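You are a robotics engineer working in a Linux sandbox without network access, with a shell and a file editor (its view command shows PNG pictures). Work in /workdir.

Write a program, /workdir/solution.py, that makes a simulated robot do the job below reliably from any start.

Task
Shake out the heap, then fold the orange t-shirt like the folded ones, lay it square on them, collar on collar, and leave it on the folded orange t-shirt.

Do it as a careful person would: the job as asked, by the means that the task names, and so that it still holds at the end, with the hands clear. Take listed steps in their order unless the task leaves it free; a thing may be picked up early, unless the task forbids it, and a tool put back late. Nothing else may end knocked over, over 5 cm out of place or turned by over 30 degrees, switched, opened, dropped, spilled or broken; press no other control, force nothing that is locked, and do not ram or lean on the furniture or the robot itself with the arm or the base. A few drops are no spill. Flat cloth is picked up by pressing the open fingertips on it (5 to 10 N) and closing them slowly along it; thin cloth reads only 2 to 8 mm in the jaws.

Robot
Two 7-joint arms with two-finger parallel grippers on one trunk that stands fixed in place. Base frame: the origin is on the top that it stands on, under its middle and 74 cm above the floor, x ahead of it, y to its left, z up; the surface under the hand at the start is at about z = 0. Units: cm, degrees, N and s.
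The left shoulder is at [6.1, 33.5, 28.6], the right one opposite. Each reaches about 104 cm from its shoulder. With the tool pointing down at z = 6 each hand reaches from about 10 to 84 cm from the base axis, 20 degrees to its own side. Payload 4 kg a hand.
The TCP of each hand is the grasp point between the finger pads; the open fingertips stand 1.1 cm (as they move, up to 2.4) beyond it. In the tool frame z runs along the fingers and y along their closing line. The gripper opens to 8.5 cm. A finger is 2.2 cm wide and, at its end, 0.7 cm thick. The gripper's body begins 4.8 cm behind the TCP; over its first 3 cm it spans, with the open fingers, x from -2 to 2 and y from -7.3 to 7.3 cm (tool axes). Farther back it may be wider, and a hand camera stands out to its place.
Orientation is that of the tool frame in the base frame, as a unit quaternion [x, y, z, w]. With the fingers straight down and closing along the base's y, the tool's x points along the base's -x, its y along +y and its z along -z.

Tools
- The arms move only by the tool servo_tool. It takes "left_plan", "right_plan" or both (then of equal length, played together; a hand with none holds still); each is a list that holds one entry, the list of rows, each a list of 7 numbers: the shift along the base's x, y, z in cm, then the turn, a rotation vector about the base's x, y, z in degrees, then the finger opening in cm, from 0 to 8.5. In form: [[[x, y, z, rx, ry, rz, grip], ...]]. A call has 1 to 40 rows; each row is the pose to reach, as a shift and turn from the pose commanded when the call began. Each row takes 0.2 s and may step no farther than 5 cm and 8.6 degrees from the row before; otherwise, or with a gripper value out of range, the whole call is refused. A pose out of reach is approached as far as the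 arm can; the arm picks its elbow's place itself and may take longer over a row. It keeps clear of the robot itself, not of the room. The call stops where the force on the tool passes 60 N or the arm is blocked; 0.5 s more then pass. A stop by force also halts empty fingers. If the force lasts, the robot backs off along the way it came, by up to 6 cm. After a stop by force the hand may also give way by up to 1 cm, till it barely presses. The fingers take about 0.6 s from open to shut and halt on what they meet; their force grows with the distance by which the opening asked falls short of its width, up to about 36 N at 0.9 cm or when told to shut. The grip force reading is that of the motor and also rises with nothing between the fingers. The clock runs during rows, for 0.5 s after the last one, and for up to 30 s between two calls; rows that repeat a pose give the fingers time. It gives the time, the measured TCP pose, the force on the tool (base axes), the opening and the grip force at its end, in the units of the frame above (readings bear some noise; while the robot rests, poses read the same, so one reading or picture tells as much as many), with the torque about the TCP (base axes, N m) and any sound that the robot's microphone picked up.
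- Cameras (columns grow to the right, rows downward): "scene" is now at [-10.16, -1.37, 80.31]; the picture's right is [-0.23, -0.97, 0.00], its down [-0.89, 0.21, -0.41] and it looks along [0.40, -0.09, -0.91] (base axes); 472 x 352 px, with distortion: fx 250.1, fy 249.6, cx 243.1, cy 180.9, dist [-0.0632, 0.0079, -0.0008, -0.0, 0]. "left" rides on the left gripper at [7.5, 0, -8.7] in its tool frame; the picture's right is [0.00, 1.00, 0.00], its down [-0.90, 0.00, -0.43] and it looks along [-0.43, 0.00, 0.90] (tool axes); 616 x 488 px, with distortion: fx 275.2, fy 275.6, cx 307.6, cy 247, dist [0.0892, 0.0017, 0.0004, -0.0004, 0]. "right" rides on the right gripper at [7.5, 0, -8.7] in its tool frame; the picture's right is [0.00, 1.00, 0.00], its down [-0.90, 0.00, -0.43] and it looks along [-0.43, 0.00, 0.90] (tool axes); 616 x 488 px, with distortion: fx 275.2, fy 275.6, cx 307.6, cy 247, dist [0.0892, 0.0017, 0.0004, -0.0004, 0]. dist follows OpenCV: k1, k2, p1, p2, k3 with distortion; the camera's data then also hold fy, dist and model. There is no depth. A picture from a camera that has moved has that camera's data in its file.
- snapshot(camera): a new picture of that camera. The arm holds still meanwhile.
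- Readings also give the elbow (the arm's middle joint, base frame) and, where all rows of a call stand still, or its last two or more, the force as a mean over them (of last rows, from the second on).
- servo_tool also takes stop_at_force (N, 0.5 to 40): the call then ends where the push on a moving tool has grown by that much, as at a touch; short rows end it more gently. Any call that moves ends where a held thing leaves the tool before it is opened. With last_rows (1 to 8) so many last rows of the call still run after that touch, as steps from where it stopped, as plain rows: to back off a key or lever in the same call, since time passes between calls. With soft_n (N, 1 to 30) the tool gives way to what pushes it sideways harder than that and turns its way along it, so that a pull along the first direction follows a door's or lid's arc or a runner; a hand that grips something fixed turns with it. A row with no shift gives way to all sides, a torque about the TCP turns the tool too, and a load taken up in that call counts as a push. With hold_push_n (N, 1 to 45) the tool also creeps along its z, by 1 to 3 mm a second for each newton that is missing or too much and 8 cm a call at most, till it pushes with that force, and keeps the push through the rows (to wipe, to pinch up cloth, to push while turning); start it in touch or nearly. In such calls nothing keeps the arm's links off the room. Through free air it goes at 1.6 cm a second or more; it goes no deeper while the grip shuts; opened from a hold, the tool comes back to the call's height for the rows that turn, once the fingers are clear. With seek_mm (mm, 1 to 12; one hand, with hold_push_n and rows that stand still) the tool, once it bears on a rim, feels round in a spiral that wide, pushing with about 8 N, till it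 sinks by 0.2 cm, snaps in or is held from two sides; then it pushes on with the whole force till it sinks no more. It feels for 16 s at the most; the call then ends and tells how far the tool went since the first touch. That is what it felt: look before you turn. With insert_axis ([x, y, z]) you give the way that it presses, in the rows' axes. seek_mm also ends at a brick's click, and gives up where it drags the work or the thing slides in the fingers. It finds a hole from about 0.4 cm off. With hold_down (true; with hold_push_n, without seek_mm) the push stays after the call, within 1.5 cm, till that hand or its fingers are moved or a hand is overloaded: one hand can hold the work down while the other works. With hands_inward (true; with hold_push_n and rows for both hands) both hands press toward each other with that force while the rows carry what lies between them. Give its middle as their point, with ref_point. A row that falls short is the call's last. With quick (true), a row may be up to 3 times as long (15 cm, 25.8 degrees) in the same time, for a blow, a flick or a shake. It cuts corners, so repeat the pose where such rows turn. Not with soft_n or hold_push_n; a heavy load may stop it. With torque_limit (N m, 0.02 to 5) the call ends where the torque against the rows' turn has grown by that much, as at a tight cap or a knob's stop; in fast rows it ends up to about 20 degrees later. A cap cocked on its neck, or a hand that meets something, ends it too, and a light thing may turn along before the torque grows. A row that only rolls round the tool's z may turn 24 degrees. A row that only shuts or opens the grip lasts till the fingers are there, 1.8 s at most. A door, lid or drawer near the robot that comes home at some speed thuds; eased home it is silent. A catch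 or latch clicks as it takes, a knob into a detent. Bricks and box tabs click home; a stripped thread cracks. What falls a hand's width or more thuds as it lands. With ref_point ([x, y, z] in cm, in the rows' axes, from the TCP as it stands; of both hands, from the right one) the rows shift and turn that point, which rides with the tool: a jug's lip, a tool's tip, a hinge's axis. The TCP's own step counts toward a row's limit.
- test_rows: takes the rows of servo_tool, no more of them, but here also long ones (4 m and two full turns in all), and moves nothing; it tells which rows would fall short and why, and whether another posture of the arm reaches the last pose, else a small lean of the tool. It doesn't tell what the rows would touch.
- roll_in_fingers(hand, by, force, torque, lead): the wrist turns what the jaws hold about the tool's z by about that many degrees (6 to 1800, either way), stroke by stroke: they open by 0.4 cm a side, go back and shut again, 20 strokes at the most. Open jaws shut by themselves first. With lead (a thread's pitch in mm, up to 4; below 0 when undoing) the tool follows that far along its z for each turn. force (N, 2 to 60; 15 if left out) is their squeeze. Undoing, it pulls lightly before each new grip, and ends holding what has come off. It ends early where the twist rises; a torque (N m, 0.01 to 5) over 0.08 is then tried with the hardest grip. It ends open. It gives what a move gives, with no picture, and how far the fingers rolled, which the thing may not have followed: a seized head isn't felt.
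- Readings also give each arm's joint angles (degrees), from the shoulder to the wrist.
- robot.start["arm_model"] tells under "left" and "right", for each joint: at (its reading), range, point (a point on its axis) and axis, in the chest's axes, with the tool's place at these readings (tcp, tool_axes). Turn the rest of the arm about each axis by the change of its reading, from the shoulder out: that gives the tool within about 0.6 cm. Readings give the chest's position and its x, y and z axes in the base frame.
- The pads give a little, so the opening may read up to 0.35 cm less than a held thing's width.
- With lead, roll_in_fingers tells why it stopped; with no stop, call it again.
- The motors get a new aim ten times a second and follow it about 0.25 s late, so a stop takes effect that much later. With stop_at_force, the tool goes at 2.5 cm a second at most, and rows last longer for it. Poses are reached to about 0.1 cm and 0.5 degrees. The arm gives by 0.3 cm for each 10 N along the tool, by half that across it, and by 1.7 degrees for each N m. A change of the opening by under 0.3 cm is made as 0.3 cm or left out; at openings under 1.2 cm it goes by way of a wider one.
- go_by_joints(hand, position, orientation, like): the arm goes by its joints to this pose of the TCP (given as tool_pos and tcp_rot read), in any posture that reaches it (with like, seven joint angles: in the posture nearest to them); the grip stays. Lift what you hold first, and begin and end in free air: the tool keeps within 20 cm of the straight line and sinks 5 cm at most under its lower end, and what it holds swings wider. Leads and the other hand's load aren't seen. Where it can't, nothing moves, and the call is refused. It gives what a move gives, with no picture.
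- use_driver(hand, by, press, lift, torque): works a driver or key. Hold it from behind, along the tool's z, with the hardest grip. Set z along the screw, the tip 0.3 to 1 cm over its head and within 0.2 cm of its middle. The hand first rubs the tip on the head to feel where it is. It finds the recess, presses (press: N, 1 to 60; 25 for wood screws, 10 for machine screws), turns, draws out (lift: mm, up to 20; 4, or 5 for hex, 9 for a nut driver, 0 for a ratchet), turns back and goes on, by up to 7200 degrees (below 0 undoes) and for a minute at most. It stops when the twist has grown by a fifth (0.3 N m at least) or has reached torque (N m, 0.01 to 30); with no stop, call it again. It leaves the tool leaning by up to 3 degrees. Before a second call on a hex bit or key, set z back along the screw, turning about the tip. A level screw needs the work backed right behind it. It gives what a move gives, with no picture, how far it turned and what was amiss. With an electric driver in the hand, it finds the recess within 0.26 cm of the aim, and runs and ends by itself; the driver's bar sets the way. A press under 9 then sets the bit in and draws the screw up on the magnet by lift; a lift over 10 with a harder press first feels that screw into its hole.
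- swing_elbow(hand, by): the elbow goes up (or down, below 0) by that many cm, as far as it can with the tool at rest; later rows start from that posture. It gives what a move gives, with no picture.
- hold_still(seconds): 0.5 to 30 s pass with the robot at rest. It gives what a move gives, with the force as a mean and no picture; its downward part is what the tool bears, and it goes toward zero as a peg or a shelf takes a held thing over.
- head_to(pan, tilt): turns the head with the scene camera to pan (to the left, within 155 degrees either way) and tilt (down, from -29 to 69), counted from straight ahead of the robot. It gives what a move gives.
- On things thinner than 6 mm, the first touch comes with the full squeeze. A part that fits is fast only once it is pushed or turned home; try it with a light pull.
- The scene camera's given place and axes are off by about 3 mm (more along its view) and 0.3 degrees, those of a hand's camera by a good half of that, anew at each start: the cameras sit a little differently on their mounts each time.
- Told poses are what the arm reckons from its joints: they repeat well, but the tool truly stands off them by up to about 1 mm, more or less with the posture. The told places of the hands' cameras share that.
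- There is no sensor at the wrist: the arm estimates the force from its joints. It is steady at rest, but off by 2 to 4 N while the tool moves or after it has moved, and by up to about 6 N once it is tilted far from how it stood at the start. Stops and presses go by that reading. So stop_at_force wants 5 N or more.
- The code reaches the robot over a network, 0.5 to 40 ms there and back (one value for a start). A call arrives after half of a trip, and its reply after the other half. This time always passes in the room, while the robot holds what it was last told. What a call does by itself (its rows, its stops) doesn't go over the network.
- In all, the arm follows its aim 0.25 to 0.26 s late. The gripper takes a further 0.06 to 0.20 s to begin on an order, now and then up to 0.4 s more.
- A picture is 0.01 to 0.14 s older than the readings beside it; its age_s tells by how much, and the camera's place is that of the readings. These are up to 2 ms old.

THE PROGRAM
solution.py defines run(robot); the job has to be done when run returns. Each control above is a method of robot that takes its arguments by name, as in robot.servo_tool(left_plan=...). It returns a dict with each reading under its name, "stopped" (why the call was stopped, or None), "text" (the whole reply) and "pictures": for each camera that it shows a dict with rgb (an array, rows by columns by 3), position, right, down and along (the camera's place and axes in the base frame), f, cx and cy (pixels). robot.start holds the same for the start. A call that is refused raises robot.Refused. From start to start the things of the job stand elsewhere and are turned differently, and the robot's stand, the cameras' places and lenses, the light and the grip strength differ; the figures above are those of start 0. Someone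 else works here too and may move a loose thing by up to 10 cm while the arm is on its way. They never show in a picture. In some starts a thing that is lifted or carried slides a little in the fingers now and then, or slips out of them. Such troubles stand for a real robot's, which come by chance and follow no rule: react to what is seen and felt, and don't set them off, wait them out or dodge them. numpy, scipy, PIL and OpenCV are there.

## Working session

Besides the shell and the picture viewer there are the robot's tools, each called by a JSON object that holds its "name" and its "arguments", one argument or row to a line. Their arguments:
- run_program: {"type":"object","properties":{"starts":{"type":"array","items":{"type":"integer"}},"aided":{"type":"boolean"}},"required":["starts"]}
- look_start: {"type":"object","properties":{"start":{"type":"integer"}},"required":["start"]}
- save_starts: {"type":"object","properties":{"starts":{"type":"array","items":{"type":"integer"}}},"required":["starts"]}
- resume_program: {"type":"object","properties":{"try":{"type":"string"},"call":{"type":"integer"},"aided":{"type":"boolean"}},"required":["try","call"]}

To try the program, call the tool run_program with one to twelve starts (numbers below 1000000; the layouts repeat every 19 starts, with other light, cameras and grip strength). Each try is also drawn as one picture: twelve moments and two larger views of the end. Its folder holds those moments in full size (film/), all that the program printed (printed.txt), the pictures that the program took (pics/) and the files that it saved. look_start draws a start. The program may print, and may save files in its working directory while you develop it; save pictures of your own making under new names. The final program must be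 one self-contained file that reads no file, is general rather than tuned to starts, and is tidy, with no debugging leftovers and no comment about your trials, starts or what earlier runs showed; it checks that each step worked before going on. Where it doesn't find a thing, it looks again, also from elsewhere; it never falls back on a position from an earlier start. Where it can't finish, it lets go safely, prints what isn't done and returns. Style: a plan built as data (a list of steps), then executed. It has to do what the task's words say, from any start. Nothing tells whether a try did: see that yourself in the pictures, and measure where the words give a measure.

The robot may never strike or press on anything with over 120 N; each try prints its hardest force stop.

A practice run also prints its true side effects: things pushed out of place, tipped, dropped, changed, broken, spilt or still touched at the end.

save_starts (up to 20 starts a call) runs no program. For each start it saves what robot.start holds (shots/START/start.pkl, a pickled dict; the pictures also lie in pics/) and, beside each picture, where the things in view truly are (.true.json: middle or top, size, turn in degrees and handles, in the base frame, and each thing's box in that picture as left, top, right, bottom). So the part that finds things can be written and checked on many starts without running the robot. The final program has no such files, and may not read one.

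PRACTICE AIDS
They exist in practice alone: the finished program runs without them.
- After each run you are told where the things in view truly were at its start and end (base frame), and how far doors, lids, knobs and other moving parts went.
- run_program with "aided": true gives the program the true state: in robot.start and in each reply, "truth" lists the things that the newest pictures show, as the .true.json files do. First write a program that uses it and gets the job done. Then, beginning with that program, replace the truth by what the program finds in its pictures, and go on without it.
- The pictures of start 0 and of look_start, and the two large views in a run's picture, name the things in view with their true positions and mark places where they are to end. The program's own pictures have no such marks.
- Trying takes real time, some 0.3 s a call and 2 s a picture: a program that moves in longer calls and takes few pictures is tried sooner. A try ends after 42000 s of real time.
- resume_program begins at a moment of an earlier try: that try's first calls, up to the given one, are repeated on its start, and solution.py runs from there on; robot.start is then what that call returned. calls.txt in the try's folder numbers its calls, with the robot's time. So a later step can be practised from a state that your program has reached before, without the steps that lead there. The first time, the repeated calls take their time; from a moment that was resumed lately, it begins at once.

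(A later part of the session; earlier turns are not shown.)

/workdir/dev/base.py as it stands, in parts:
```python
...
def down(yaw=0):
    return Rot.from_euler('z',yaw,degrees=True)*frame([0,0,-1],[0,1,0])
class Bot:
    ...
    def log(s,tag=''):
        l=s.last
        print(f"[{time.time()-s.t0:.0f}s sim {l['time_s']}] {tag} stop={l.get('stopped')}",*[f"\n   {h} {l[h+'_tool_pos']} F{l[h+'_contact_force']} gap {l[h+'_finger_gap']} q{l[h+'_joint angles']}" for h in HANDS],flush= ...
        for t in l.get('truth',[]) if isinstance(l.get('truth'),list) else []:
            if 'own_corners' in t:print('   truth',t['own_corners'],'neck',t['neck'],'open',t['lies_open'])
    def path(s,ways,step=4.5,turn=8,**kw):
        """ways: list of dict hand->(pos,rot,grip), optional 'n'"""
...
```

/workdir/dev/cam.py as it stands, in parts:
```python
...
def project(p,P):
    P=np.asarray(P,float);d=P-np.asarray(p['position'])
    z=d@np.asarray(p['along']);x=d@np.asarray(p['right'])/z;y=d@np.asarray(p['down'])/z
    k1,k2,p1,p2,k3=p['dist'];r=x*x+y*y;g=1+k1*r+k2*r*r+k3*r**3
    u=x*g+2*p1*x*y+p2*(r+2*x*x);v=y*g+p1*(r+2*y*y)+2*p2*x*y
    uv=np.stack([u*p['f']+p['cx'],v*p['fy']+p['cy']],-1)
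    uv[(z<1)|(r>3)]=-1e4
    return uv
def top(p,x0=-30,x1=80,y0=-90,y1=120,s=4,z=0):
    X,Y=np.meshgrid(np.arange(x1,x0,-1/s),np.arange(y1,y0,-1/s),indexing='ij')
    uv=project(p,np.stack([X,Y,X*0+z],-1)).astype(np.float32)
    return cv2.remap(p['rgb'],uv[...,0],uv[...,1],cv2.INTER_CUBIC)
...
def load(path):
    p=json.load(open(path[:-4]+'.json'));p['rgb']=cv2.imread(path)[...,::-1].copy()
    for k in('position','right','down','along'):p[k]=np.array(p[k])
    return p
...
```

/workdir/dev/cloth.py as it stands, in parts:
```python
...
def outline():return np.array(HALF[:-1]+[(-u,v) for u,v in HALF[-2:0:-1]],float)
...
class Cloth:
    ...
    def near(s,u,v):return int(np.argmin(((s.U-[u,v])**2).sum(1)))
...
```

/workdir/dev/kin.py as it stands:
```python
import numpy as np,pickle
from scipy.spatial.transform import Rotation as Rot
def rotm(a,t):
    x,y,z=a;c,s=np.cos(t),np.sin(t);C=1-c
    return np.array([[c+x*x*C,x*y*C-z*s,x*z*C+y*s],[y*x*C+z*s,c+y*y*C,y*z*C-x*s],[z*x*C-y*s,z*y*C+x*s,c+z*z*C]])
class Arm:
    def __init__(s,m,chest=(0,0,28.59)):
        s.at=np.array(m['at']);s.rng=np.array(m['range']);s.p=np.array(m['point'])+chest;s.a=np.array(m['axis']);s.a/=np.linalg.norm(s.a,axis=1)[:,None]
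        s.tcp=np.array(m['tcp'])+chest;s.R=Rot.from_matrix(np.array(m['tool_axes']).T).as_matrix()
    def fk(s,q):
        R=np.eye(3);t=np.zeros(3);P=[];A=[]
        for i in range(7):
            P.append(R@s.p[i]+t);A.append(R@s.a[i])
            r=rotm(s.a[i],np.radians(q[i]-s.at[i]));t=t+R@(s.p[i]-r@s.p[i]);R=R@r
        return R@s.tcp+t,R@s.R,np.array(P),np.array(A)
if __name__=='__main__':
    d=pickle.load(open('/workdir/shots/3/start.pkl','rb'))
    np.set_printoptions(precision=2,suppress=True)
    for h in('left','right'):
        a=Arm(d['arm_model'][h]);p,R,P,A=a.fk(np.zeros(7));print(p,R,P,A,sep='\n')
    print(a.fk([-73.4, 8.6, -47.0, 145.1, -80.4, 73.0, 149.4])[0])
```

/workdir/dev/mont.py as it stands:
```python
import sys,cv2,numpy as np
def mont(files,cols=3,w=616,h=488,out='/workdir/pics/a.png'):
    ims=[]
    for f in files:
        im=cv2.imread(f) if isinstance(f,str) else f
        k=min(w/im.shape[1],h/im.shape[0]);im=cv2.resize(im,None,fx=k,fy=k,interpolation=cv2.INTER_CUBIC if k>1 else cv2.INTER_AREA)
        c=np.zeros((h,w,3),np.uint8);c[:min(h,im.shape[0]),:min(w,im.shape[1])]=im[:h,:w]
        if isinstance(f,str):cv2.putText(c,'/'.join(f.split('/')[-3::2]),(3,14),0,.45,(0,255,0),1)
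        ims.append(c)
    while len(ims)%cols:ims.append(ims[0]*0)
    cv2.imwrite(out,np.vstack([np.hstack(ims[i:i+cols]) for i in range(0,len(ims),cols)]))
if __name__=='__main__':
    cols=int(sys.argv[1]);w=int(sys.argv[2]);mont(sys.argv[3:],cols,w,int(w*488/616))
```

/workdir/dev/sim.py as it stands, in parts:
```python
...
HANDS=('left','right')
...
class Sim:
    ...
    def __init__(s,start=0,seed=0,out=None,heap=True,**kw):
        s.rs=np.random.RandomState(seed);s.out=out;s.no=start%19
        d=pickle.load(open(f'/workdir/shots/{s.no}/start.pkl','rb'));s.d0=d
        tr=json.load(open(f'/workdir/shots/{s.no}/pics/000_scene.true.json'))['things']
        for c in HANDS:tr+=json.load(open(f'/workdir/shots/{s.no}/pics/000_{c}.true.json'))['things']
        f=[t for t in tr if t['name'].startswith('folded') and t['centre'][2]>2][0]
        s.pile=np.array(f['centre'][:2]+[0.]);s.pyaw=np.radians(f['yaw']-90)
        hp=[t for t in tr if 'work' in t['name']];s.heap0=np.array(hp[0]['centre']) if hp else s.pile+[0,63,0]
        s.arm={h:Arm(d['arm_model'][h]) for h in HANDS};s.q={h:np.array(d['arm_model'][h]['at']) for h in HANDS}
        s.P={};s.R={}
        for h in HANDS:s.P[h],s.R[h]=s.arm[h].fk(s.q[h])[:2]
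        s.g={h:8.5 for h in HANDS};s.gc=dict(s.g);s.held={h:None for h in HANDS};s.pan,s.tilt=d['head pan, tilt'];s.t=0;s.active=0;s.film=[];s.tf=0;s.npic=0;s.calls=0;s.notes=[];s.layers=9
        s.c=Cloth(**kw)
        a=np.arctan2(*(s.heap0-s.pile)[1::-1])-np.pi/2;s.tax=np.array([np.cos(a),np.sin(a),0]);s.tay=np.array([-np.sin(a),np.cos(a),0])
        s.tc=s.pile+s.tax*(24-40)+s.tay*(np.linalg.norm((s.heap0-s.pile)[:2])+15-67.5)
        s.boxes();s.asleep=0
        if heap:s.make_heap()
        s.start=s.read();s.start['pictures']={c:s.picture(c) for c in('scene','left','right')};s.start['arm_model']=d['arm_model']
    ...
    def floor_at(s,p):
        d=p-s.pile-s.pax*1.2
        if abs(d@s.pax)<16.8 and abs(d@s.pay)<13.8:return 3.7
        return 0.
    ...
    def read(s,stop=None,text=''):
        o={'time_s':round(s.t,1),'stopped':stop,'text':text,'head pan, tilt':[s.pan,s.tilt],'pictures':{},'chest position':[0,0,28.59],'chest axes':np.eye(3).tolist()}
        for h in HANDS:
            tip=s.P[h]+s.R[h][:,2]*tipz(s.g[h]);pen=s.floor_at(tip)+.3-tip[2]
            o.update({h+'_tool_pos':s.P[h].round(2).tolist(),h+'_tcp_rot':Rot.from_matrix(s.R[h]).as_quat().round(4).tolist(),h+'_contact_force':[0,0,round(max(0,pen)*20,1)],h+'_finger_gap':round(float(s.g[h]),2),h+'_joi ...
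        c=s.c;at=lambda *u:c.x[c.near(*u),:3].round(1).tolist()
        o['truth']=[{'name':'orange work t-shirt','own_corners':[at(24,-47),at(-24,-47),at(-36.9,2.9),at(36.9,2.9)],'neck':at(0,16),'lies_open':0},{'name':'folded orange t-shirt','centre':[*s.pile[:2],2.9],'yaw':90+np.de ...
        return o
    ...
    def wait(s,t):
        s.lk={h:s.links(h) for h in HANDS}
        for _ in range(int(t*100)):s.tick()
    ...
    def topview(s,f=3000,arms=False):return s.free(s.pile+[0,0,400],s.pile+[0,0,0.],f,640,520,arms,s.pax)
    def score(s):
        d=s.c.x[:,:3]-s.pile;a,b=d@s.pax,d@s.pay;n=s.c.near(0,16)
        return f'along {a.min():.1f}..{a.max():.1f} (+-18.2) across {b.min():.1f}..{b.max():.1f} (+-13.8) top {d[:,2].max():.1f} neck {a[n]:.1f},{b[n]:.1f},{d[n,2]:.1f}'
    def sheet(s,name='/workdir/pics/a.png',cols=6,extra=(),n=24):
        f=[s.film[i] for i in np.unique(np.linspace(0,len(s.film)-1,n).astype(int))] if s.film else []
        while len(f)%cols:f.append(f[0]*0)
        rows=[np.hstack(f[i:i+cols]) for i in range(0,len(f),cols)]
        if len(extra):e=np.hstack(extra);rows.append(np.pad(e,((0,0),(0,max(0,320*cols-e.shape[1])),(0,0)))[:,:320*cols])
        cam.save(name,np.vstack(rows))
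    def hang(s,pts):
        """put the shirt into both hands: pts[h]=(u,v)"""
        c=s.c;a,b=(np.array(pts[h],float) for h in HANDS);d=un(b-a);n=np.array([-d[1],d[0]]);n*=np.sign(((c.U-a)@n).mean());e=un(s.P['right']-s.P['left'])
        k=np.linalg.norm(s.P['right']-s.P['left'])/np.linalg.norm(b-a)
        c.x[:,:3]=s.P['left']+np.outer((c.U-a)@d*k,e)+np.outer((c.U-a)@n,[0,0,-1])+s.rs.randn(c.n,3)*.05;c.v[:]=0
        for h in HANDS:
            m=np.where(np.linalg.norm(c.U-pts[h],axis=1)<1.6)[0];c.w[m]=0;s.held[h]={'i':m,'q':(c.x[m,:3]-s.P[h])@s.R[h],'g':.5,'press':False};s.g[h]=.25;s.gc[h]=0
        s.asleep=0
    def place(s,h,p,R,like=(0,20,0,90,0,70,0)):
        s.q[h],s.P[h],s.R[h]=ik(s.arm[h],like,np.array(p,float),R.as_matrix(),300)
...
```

View /workdir/pics/a.png

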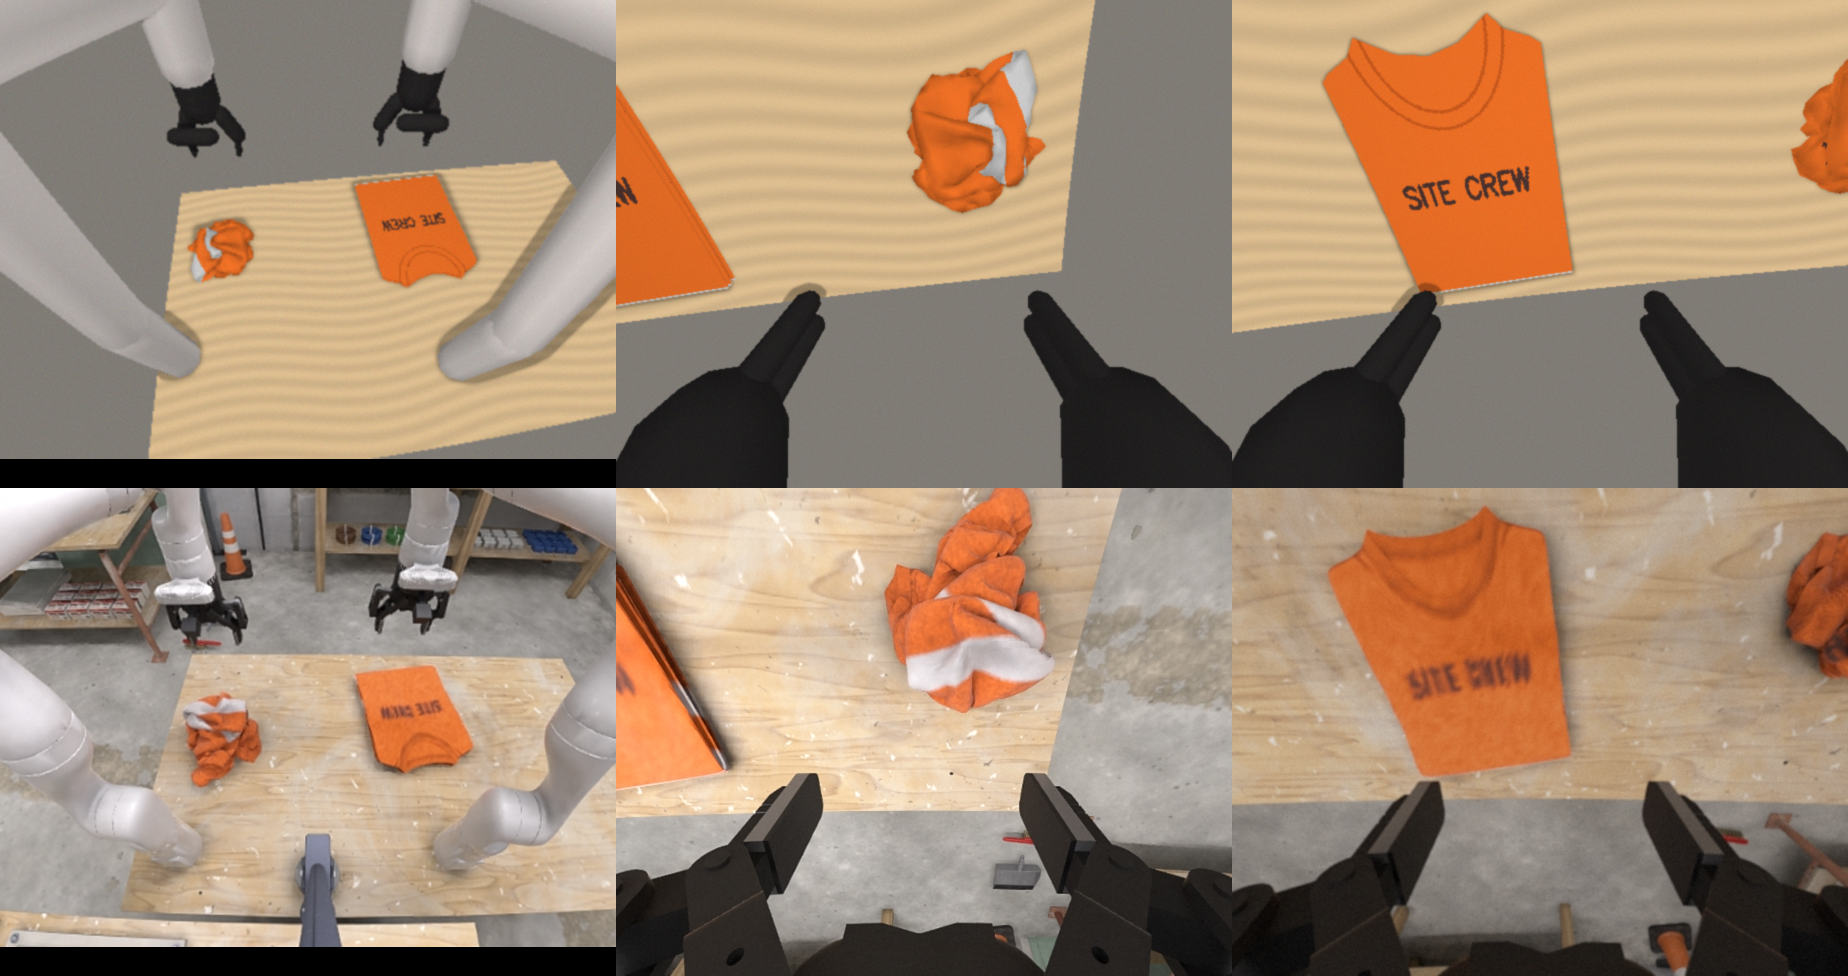

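```bash
cd /workdir; sed -i 's/a=np.arctan2(\*(s.heap0-s.pile)\[1::-1\])-np.pi\/2;/a=s.pyaw*.4;/' dev/sim.py
cat > dev/e1.py <<'E'
import sys;sys.path.insert(0,'/workdir/dev')
from sim import *
from base import *
Bot.log=lambda s,t='':None
s=Sim(8,out='/tmp',heap=False,Lb=float(sys.argv[1]));s.every=.5
A,B,Z=s.pax,s.pay,np.array([0,0,1.]);W=lambda a,b,z:s.pile+A*a+B*b+Z*z
SG={'left':1,'right':-1}
def tool(h,fw,inw=0,yaw=180):
    return Rot.from_rotvec(-B*fw,degrees=True)*Rot.from_rotvec(-A*inw*SG[h],degrees=True)*down(yaw+np.degrees(s.pyaw))
for h in HANDS:s.place(h,W(22,22.5*SG[h],72),tool(h,60))
s.hang({'left':(22.7,-45.5),'right':(-22.7,-45.5)})
s.c.damp=4;s.wait(1.5);s.c.damp=1.2;s.film=[]
s.start=s.read();b=Bot(s)
both=lambda a,w,z,fw,g=None,**k:dict({h:(W(a,w*SG[h],z),tool(h,fw),g) for h in HANDS},**k)
b.path([both(10,22.5,64,55),both(-20,22.5,33,20),both(9,22.5,7.5,0)])
b.path([both(9,22.5,7.5,0,4,n=2),both(12,22.5,16,0)])
T=[s.topview(2200)]
at=lambda u,v:s.c.x[s.c.near(u,v),:3].copy()
def pinch(pts,yaw,g=4.5):
    b.path([{h:(p+[0,0,8],tool(h,0,0,yaw),g) for h,p in pts.items()},{h:([p[0],p[1],s.floor_at(p)+2.1],None,g) for h,p in pts.items()}])
    b.path([{h:([p[0],p[1],s.floor_at(p)+2.2],None,2.2) for h,p in pts.items()},{h:([p[0],p[1],s.floor_at(p)+2.4],None,0) for h,p in pts.items()}])
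for h in HANDS:
    k=SG[h];p=at(32*k,-3);pinch({h:p},180);a=(p-s.pile)@A
    b.path([{h:(W(a,k*(14+18*np.cos(t)),6+16*np.sin(t)),None,None)} for t in np.linspace(.4,3.0,7)])
    b.path([{h:(None,None,4),'n':2},{h:(W(a,0,18),None,4)},{h:(W(a,22*k,20),None,4)}])
T+=[s.topview(2200)]
pinch({h:W(-15,10.5*SG[h],0) for h in HANDS},180)
b.path([both(-5,10.5,25,0),both(-16,10.5,44,10),both(-20,10.5,40,10),both(16,10.5,7,0)])
b.path([both(16,10.5,7,0,4,n=2),both(16,10.5,20,0)])
T+=[s.topview(2200)]
print(s.score(),s.t,*s.notes,sep='\n');s.sheet(extra=T)
E
time python3 dev/e1.py 1.3
```

```text
TEST would fall short {'left': [(14, np.float64(0.6), [63.0, 78.0, 104.0, 2.0, -104.0, 101.0, -71.0]), (15, np.float64(1.0), [63.0, 81.0, 112.0, 2.0, -112.0, 98.0, -71.0])]}
TEST would fall short {'left': [(5, np.float64(0.6), [43.0, 71.0, 23.0, 2.0, -22.0, 106.0, -52.0])]}
along -15.9..18.4 (+-18.2) across -16.2..15.7 (+-13.8) top 6.3 neck -14.4,0.7,3.8
35.63000000000148
10.0 left grips 7 at [(28, -4), (32, -4), (36, 0)]
10.8 left short (15, np.float64(1.0), [63.0, 81.0, 112.0, 2.0, -112.0, 98.0, -71.0])
18.9 right grips 9 at [(-36, 0), (-32, -4), (-32, 0), (-28, -4)]
27.5 left grips 19 at [(8, -24), (8, -16), (12, -24), (12, -20), (12, -16), (16, -24), (16, -16)]
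27.5 right grips 24 at [(-16, -28), (-16, -24), (-16, -16), (-12, -28), (-12, -24), (-12, -20), (-12, -16), (-8, -28), (-8, -24), (-8, -16)]
34.1 left short (5, np.float64(0.6), [43.0, 71.0, 23.0, 2.0, -22.0, 106.0, -52.0])
real	0m52.186s
user	0m52.627s
sys	0m0.328s
```

View /workdir/pics/a.png

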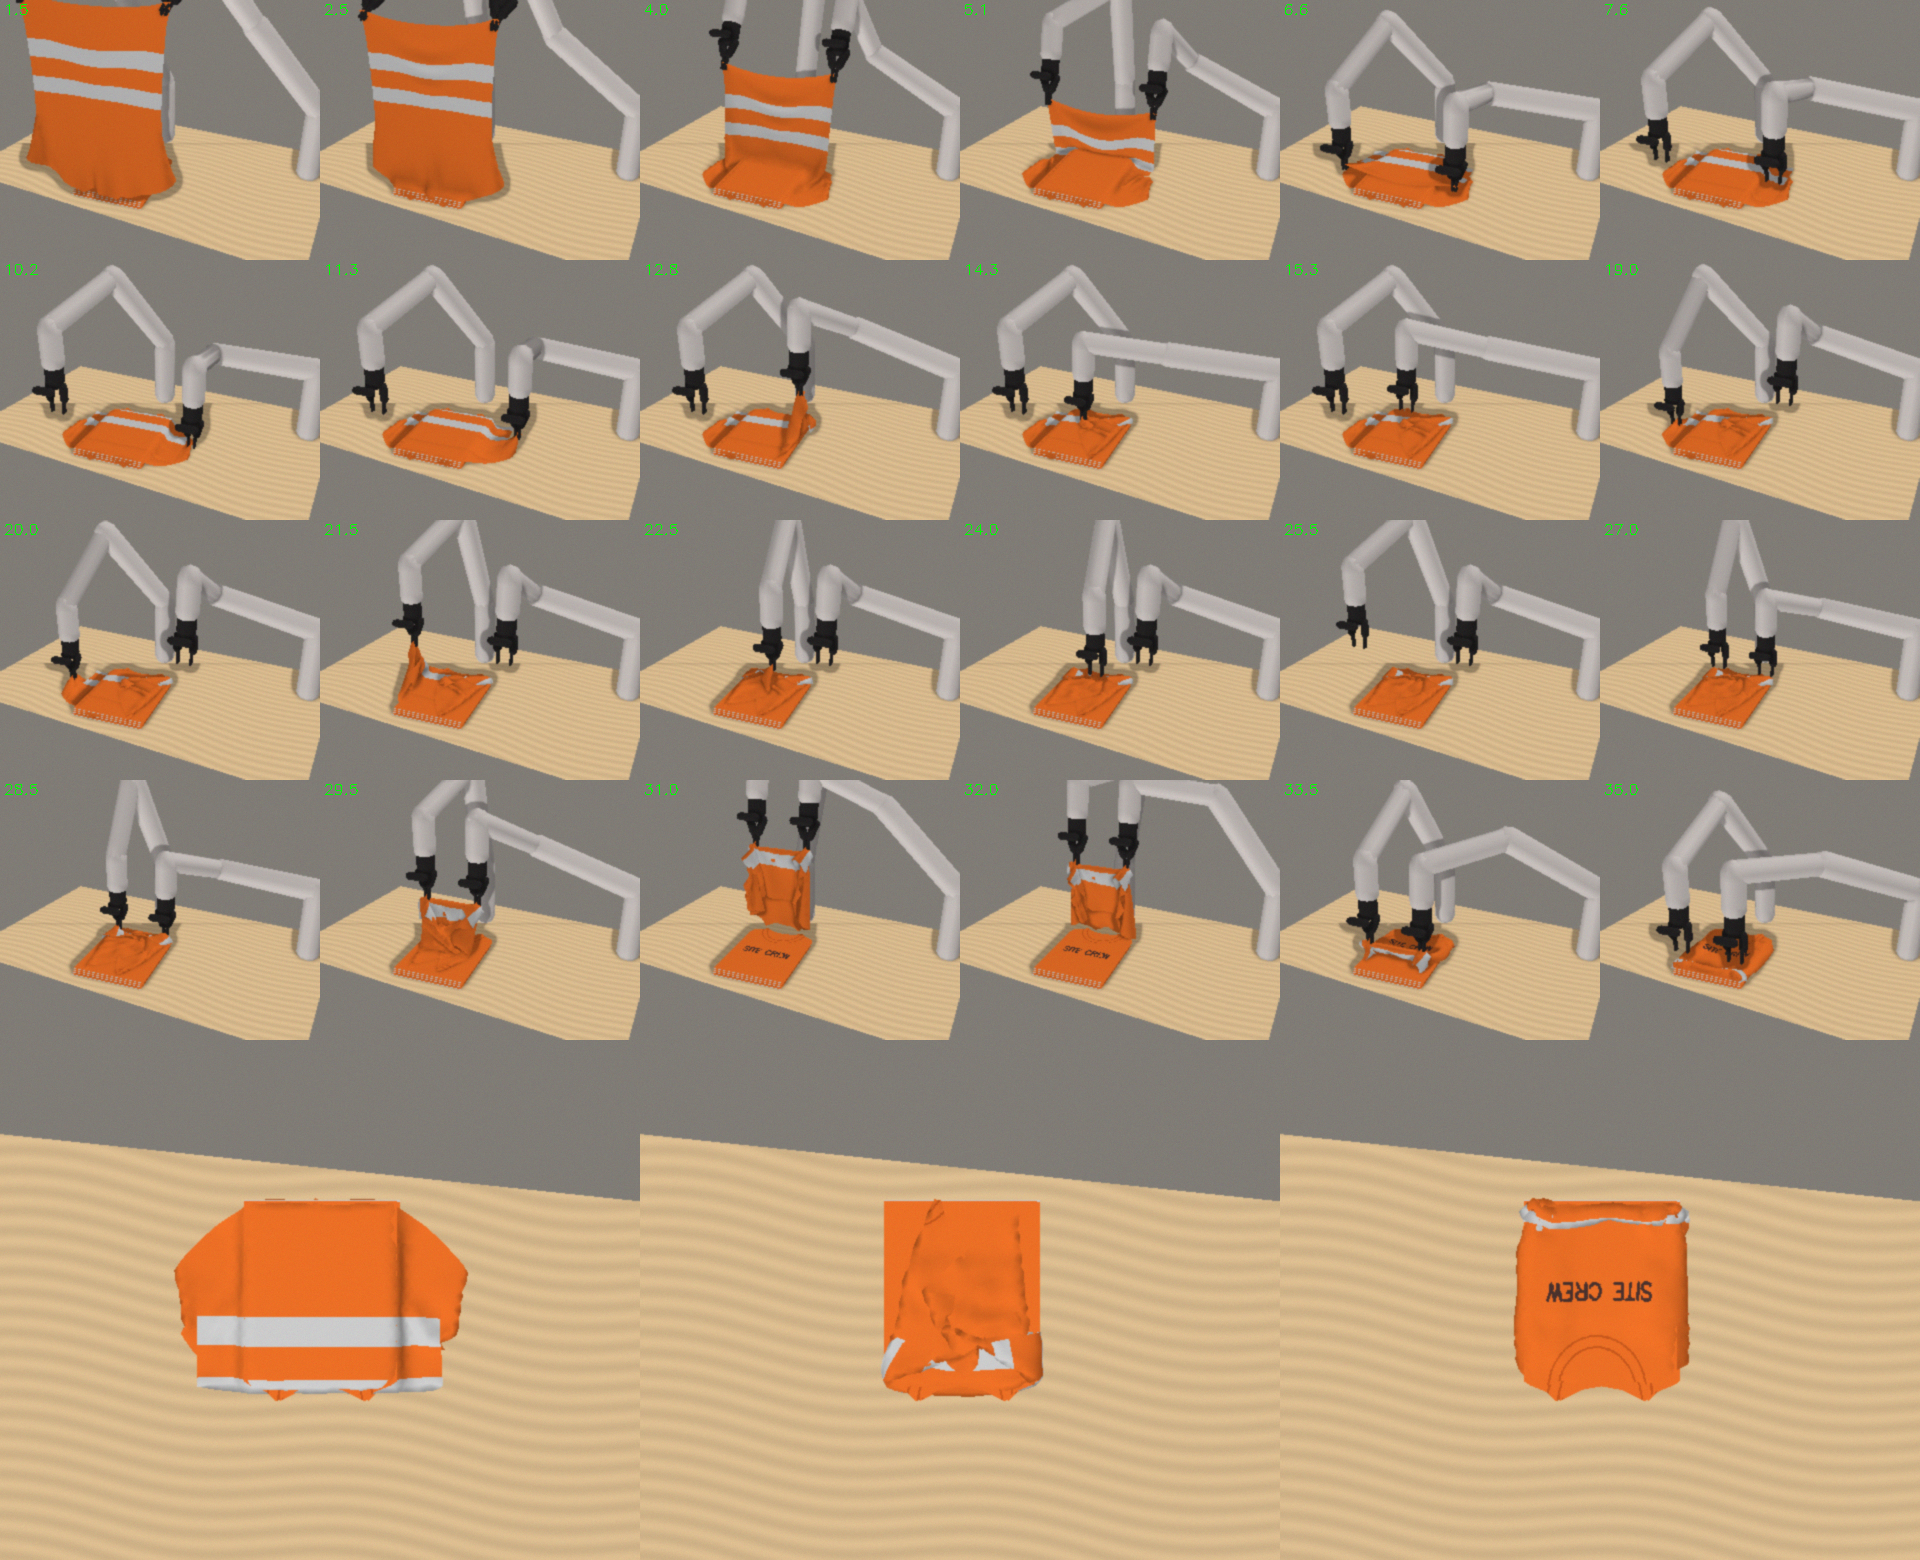

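```bash
cd /workdir
python3 - <<'E'
import sys;sys.path.insert(0,'dev')
import cam,json,numpy as np,cv2,mont
ims=[]
for n in (0,3,5,6,8,11,12,14):
    tr=sum([json.load(open(f'shots/{n}/pics/000_{c}.true.json'))['things'] for c in('scene','left')],[])
    T=[t for t in tr if 'work' in t['name']][0];c=T['centre']
    p=cam.load(f'shots/{n}/pics/000_left.png');s=9;R=20
    im=cam.top(p,c[0]-R,c[0]+R,c[1]-R,c[1]+R,s,1.0)
    for k,q in enumerate(T['own_corners']+[T['neck']]):
        cv2.putText(im,'01234N'[k if k<4 else 5],(int((c[1]+R-q[1])*s)-4,int((c[0]+R-q[0])*s)+4),0,.5,(0,0,255),2)
    cv2.putText(im,str(n),(3,14),0,.5,(0,255,0),1);ims.append(im[...,::-1])
mont.mont(ims,4,360,360)
E
```

```text
(no output)
```

View /workdir/pics/a.png

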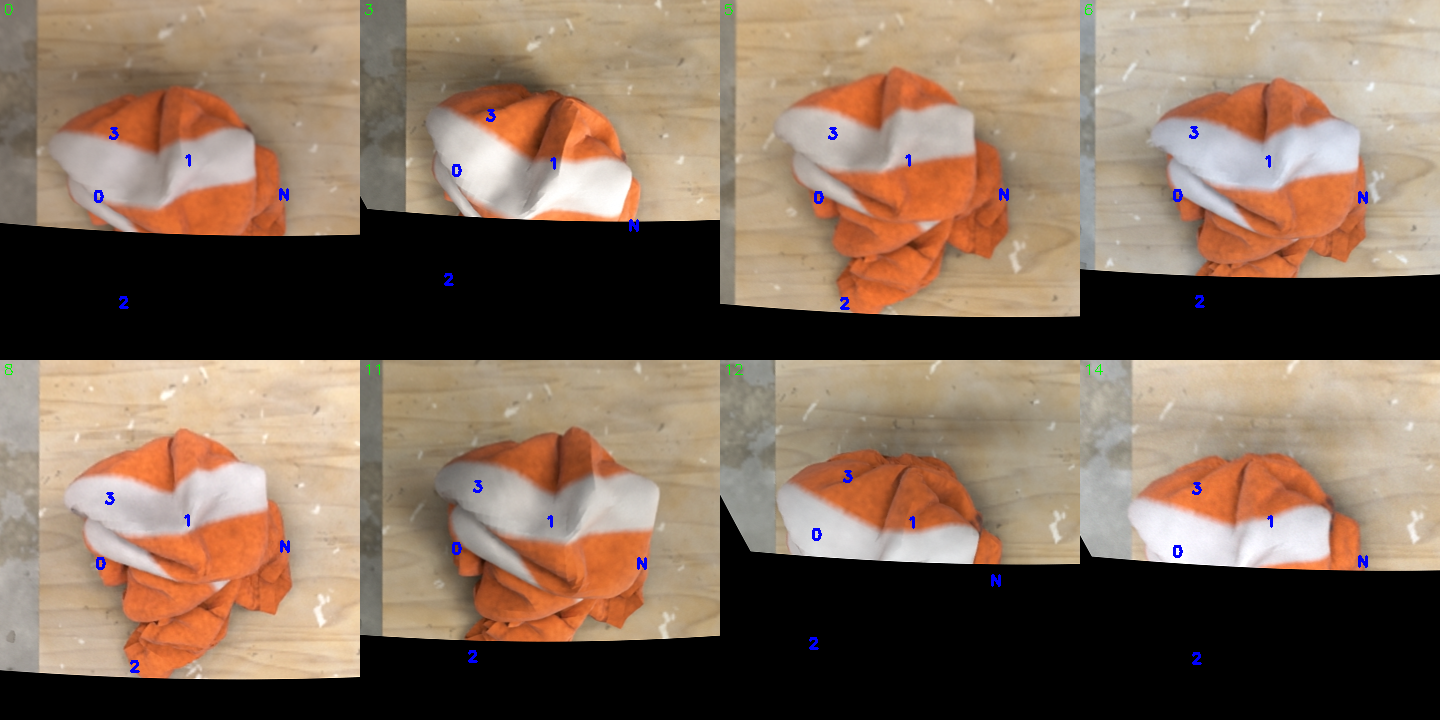

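```bash
cd /workdir; python3 dev/mont.py 4 470 runs/004_start{8,0}/pics/0{15_scene,16_right}.png runs/004_start{3,5}/pics/0{15_scene,16_right}.png; for s in 0 3 5; do grep truth runs/004_start$s/printed.txt | tail -1; done
```

```text
   truth [[51.0, 12.4, 25.0], [60.6, 12.9, 28.7], [55.8, 21.9, 61.7], [58.9, 19.5, 55.0]] neck [52.1, 13.5, 82.8] open 0.07
   truth [[55.8, 14.4, 87.1], [53.7, 16.7, 48.7], [43.3, 16.0, 16.9], [54.4, 17.5, 33.5]] neck [49.7, 9.6, 24.4] open 0.07
   truth [[31.2, 29.8, 0.4], [35.3, 19.8, 0.2], [19.4, 26.9, 1.2], [38.3, 28.2, 0.1]] neck [31.5, 9.2, 0.4] open 0.12
```

View /workdir/pics/a.png

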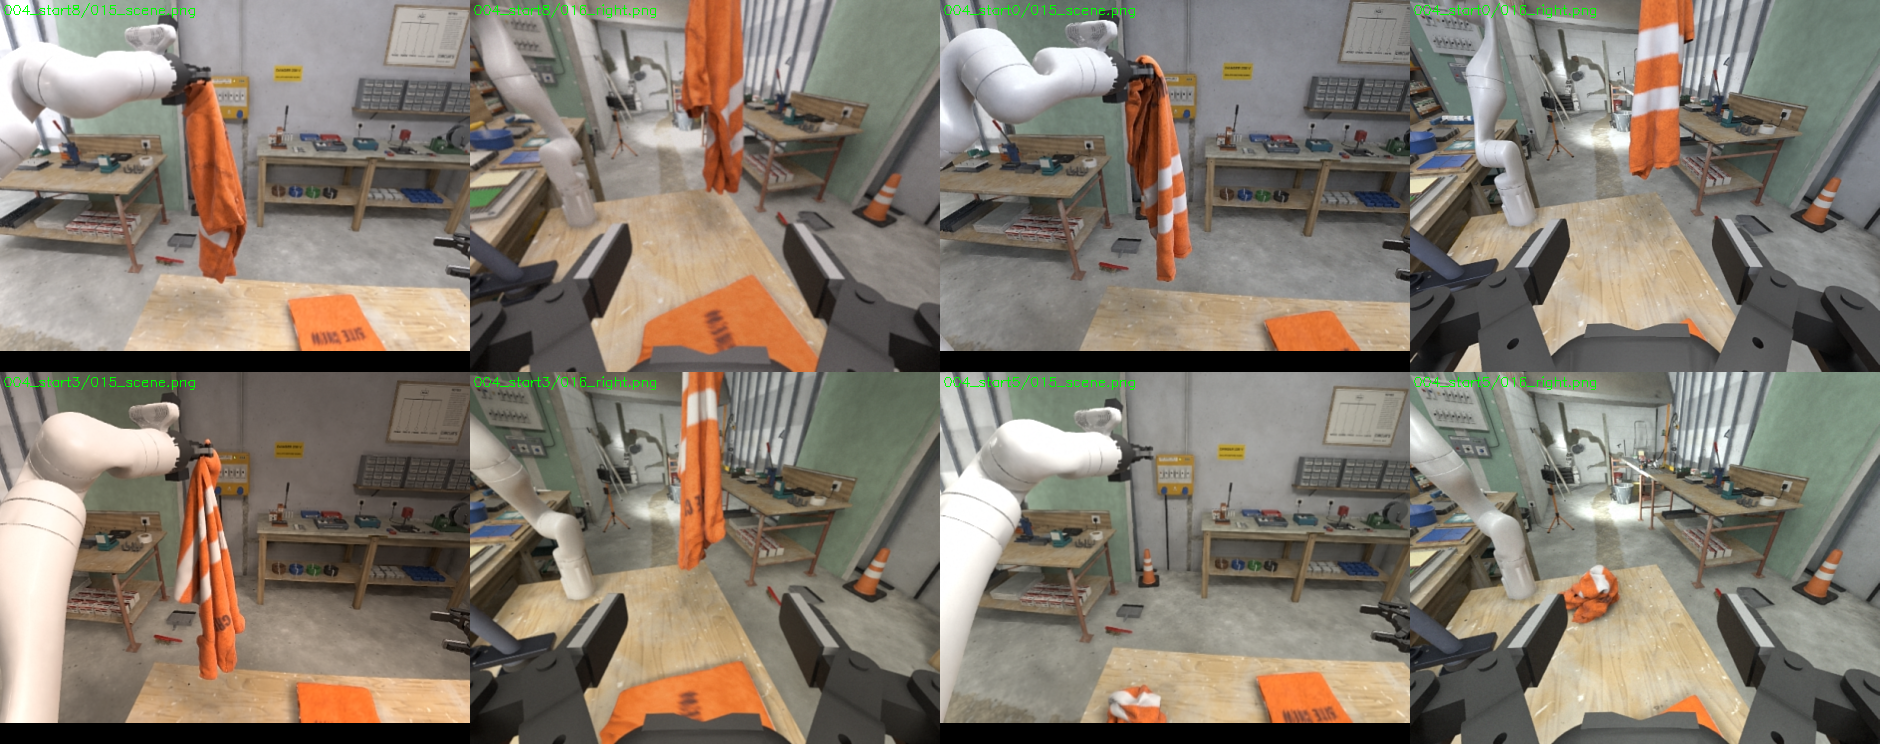

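```bash
cd /workdir
python3 - <<'E'
import sys;sys.path.insert(0,'dev')
import cam,json,numpy as np,cv2,mont
np.set_printoptions(precision=2,suppress=True)
for n in range(20):
  o=[]
  tr=sum([json.load(open(f'shots/{n}/pics/000_{c}.true.json'))['things'] for c in('scene','left','right')],[])
  f=[t for t in tr if t['name'].startswith('folded') and t['centre'][2]>2][0];c=f['centre']
  for cn in('scene','left','right'):
    p=cam.load(f'shots/{n}/pics/000_{cn}.png')
    im=cam.top(p,c[0]-28,c[0]+20,c[1]-40,c[1]+40,3,1).astype(float).reshape(-1,3);im=im[im[:,0]>60]
    a=np.log((im[:,0]+4)/(im[:,1]+4));b=np.log((im[:,1]+4)/(im[:,2]+4))
    s=a>.5;w=(a<.5)&(b>.15)
    o.append(f"{cn[0]} shirt {np.percentile(a[s],[10,50]) if s.sum()>200 else ''} {np.median(b[s]) if s.sum()>200 else 0:.2f} wood {np.percentile(a[w],[50,90]) if w.sum()>200 else ''} {np.median(b[w]) if w.sum()>200 else 0:.2f}")
  print(n,' | '.join(o))
E
```

```text
0 s shirt [0.62 0.67] 0.70 wood [0.12 0.16] 0.19 | l shirt [0.64 0.69] 0.67 wood [0.15 0.18] 0.21 | r shirt [0.63 0.67] 0.81 wood [0.11 0.13] 0.20
1 s shirt [0.56 0.6 ] 0.69 wood [0.1  0.12] 0.19 | l shirt [0.51 0.56] 0.55 wood [0.12 0.14] 0.19 | r shirt [0.55 0.58] 0.69 wood [0.1  0.12] 0.19
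2 s shirt [0.69 0.75] 0.81 wood [0.18 0.21] 0.21 | l shirt  0.00 wood [0.14 0.17] 0.20 | r shirt [0.61 0.67] 0.77 wood [0.13 0.15] 0.19
3 s shirt [0.63 0.7 ] 0.80 wood [0.21 0.24] 0.26 | l shirt [0.56 0.65] 0.70 wood [0.13 0.16] 0.23 | r shirt [0.59 0.64] 0.81 wood [0.13 0.17] 0.26
4 s shirt [0.62 0.68] 0.80 wood [0.13 0.15] 0.21 | l shirt [0.54 0.6 ] 0.61 wood [0.11 0.14] 0.19 | r shirt [0.61 0.67] 0.80 wood [0.13 0.16] 0.21
5 s shirt [0.62 0.67] 0.77 wood [0.12 0.15] 0.22 | l shirt [0.6  0.65] 0.67 wood [0.14 0.17] 0.22 | r shirt [0.62 0.65] 0.84 wood [0.09 0.12] 0.22
6 s shirt [0.58 0.62] 0.67 wood [0.11 0.14] 0.18 | l shirt [0.5  0.54] 0.52 wood [0.1  0.49] 0.18 | r shirt [0.6  0.63] 0.70 wood [0.13 0.15] 0.18
7 s shirt [0.58 0.62] 0.71 wood [0.12 0.14] 0.19 | l shirt [0.51 0.62] 0.65 wood [0.1  0.45] 0.19 | r shirt [0.51 0.58] 0.72 wood [0.09 0.45] 0.19
8 s shirt [0.57 0.62] 0.65 wood [0.14 0.16] 0.19 | l shirt [0.51 0.62] 0.61 wood [0.14 0.46] 0.20 | r shirt [0.59 0.64] 0.72 wood [0.15 0.18] 0.20
9 s shirt [0.63 0.68] 0.80 wood [0.11 0.14] 0.21 | l shirt  0.00 wood [0.14 0.17] 0.21 | r shirt [0.72 0.76] 0.89 wood [0.19 0.22] 0.25
10 s shirt [0.56 0.62] 0.65 wood [0.12 0.14] 0.18 | l shirt [0.51 0.55] 0.56 wood [0.12 0.44] 0.19 | r shirt [0.53 0.62] 0.70 wood [0.12 0.14] 0.19
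11 s shirt [0.52 0.59] 0.79 wood [0.13 0.16] 0.24 | l shirt  0.00 wood [0.12 0.15] 0.23 | r shirt [0.65 0.69] 0.86 wood [0.13 0.16] 0.23
12 s shirt [0.62 0.67] 0.75 wood [0.14 0.17] 0.22 | l shirt [0.54 0.58] 0.58 wood [0.1  0.13] 0.20 | r shirt [0.59 0.63] 0.80 wood [0.09 0.12] 0.22
13 s shirt [0.59 0.63] 0.70 wood [0.11 0.13] 0.18 | l shirt  0.00 wood [0.14 0.16] 0.20 | r shirt [0.58 0.63] 0.76 wood [0.1  0.12] 0.19
14 s shirt [0.51 0.55] 0.65 wood [0.07 0.49] 0.19 | l shirt [0.52 0.67] 0.68 wood [0.12 0.46] 0.20 | r shirt [0.55 0.59] 0.67 wood [0.12 0.14] 0.19
15 s shirt [0.55 0.64] 0.76 wood [0.17 0.21] 0.23 | l shirt [0.52 0.67] 0.64 wood [0.14 0.17] 0.21 | r shirt [0.53 0.59] 0.70 wood [0.12 0.15] 0.21
16 s shirt [0.63 0.68] 0.79 wood [0.12 0.14] 0.20 | l shirt [0.59 0.64] 0.67 wood [0.12 0.14] 0.21 | r shirt [0.65 0.69] 0.85 wood [0.14 0.17] 0.22
17 s shirt [0.57 0.62] 0.72 wood [0.13 0.16] 0.22 | l shirt [0.51 0.62] 0.69 wood [0.1  0.43] 0.21 | r shirt [0.51 0.55] 0.73 wood [0.11 0.46] 0.25
18 s shirt [0.58 0.62] 0.69 wood [0.12 0.14] 0.18 | l shirt  0.00 wood [0.12 0.15] 0.20 | r shirt [0.51 0.56] 0.75 wood [0.12 0.47] 0.21
19 s shirt [0.63 0.68] 0.76 wood [0.12 0.15] 0.21 | l shirt [0.58 0.63] 0.66 wood [0.14 0.17] 0.22 | r shirt [0.65 0.71] 0.86 wood [0.16 0.19] 0.23
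```

```bash
cd /workdir; grep -A3 "sim 46.3\|sim 52.9" runs/006_start3/printed.txt | cut -c1-200; cat > dev/t1.py <<'E'
import sys;sys.path.insert(0,'/workdir/dev')
import cam,numpy as np,cv2,mont,time
from cloth import outline
K=2
def pattern():
    im=np.zeros((72*K,80*K),np.uint8);P=outline();cv2.fillPoly(im,[np.round(np.c_[P[:,0]+40,P[:,1]+50]*K).astype(np.int32)],1)
    for a,b in((-22,-17),(-33.5,-28)):im[int((a+50)*K):int((b+50)*K)]*=2
    return im
PAT=pattern()
def orange(rgb):
    r,g,b=np.moveaxis(rgb.astype(np.float32)+4,-1,0);return (r>1.42*g)&(g>1.35*b)
def draw(A,B,L,side,shape,m=10):
    e=(B-A)/L;n=np.array([-e[1],e[0]])/np.linalg.norm(e);o=[]
    for k in(side,-side):
        M=np.c_[e,n*k,A-m*e+[40,50]]*K;o.append(cv2.warpAffine(PAT,M,shape[::-1],flags=cv2.INTER_NEAREST|cv2.WARP_INVERSE_MAP))
    return np.where(o[0]>0,o[0],o[1])
def fit(obs,L):
    w=obs.astype(np.float32)*2-1;tot=obs.sum()
    def sc(x,side):
        d=draw(x[:2],x[2:],L,side,obs.shape)==1;i=(d&obs).sum();return i/(tot+d.sum()-i)-.002*(np.linalg.norm(x[:2]-x[2:])-L-1)**2*.3
    M=[(22.5,-45.5),(34,1),(20,11),(0,15),(8,17),(12,-45.5)];M2=M+[(-u,v) for u,v in M if u]
    C=sorted(((sc(np.array(a+b,float),k),a+b,k) for a in M for b in M2 if a!=b for k in(1,-1)),reverse=True);out=[]
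    for s0,x,k in C[:6]:
        x=np.array(x,float)
        for st in(4,2,1):
            for _ in range(4):
                c=[x+d*st for d in np.vstack([np.eye(4),-np.eye(4)])];v=[sc(q,k) for q in c];i=np.argmax(v)
                if v[i]<=s0:break
                x,s0=c[i],v[i]
        out.append((round(s0,3),x.tolist(),k))
    return sorted(out,reverse=True)
if __name__=='__main__':
  ims=[]
  for f,l,r in eval(sys.argv[1]):
    p=cam.load(f);l=np.array(l);r=np.array(r);L=np.linalg.norm(r-l);e=(r-l)/L
    def rect(s):
        S,D=np.meshgrid(np.arange(-10,L+10,1/s),np.arange(0,55,1/s));uv=cam.project(p,l+S[...,None]*e-D[...,None]*[0,0,1]).astype(np.float32);return cv2.remap(p['rgb'],uv[...,0],uv[...,1],cv2.INTER_LINEAR)
    obs=orange(rect(1));t=time.time();o=fit(obs,L);print(time.time()-t,*o,sep='\n');x=np.array(o[0][1]);d=draw(x[:2],x[2:],L,o[0][2],obs.shape)
    ims+=[rect(5)[...,::-1],np.stack([(d==2)*255,(d==1)*160,obs*200],-1).astype(np.uint8)]
  mont.mont(ims,4,430,280)
E
```

```text
[578s sim 46.3] path stop=None 
   left [27.94, 42.08, 9.99] F[1.1, -3.1, 0.2] gap 0.4 q[-37.0, 29.7, 4.3, 122.7, -18.5, 54.6, 148.1] 
   right [27.97, -24.72, 9.98] F[-0.2, 2.3, -2.7] gap 0.32 q[-14.1, 24.5, -3.3, 136.3, -35.6, 40.8, 134.5]
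   truth [[29.3, 37.9, 6.6], [38.5, 21.9, 0.2], [27.4, -24.1, 7.1], [48.6, 19.4, 0.1]] neck [41.9, -10.8, 0.2] open 0.39
```

```bash
cd /workdir; grep -A3 "^\[" runs/006_start3/printed.txt | cut -c1-150 | tail -24
```

```text
[127s sim 35.0] path stop=None 
   left [50.04, 15.02, 84.97] F[2.7, -0.7, -0.4] gap 0.4 q[-53.9, -24.1, -34.5, 73.6, -60.1, 44.4, 33.7] 
   right [42.08, 4.8, 22.98] F[-0.9, -1.8, -3.7] gap 8.52 q[-13.3, 42.5, -39.8, 125.4, -102.6, 40.0, 170.2]
   truth [[55.8, 14.4, 87.0], [53.4, 17.1, 48.6], [42.8, 16.3, 16.9], [53.8, 18.3, 33.4]] neck [49.4, 10.3, 24.3] open 0.07
--
[221s sim 37.8] path stop=None 
   left [50.05, 15.01, 84.97] F[2.4, -0.6, -0.6] gap 0.4 q[-53.9, -24.1, -34.6, 73.6, -60.0, 44.4, 33.7] 
   right [42.84, 16.78, 18.69] F[-0.7, -1.1, -3.8] gap 0.32 q[14.2, 47.4, -25.1, 116.0, -121.2, 44.2, 175.4]
   truth [[55.8, 14.4, 87.0], [53.4, 17.2, 48.6], [43.1, 19.3, 17.0], [54.2, 18.7, 33.5]] neck [48.3, 12.9, 24.0] open 0.06
--
[314s sim 41.8] path stop=None 
   left [48.01, 39.8, 54.98] F[0.9, -4.8, 0.2] gap 0.4 q[-38.8, 7.5, 6.8, 76.1, -53.8, 98.6, 85.3] 
   right [47.95, -26.64, 55.08] F[-1.2, 2.7, -3.4] gap 0.32 q[-22.4, -3.0, 2.9, 86.7, -50.4, 82.6, 72.8]
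   truth [[52.4, 36.0, 53.2], [45.8, 19.2, 26.7], [49.1, -25.1, 52.7], [48.5, 18.9, 9.9]] neck [49.9, -12.9, 27.9] open 0.11
--
[359s sim 43.1] head stop=None 
   left [48.0, 39.8, 54.99] F[0.9, -4.7, 0.2] gap 0.4 q[-38.8, 7.5, 6.8, 76.1, -53.8, 98.6, 85.3] 
   right [47.97, -26.6, 55.03] F[-0.8, 2.0, -3.4] gap 0.32 q[-22.4, -2.9, 2.8, 86.7, -50.3, 82.6, 72.8]
   truth [[52.4, 36.0, 53.2], [45.8, 19.3, 26.6], [49.1, -25.0, 52.7], [48.5, 19.0, 9.8]] neck [49.6, -12.9, 27.9] open 0.11
--
[578s sim 46.3] path stop=None 
   left [27.94, 42.08, 9.99] F[1.1, -3.1, 0.2] gap 0.4 q[-37.0, 29.7, 4.3, 122.7, -18.5, 54.6, 148.1] 
   right [27.97, -24.72, 9.98] F[-0.2, 2.3, -2.7] gap 0.32 q[-14.1, 24.5, -3.3, 136.3, -35.6, 40.8, 134.5]
   truth [[29.3, 37.9, 6.6], [38.5, 21.9, 0.2], [27.4, -24.1, 7.1], [48.6, 19.4, 0.1]] neck [41.9, -10.8, 0.2] open 0.39
```

```bash
cd /workdir; python3 dev/t1.py "[('runs/006_start3/pics/0%d_scene.png'%k,[48,39.8,55],[48,-26.6,55]) for k in (29,31)]"
```

```text
0.06912398338317871
(np.float64(0.72), [16.0, -41.5, -34.0, 7.0], 1)
(np.float64(0.622), [32.0, 1.0, -21.0, -43.5], 1)
(np.float64(0.619), [32.0, 3.0, -16.5, -45.5], 1)
(np.float64(0.604), [18.0, 11.0, -20.0, -45.5], -1)
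(np.float64(0.602), [30.0, 1.0, -27.5, -41.5], -1)
(np.float64(0.601), [20.0, 11.0, -18.5, -47.5], -1)
0.056221723556518555
(np.float64(0.623), [33.0, 1.0, -20.0, -43.5], 1)
(np.float64(0.622), [33.0, 1.0, -20.5, -43.5], 1)
(np.float64(0.605), [18.0, 11.0, -20.0, -45.5], -1)
(np.float64(0.604), [19.0, 11.0, -20.5, -45.5], -1)
(np.float64(0.601), [30.0, 1.0, -27.5, -41.5], -1)
(np.float64(0.595), [26.0, 9.0, -12.0, -49.5], 1)
```

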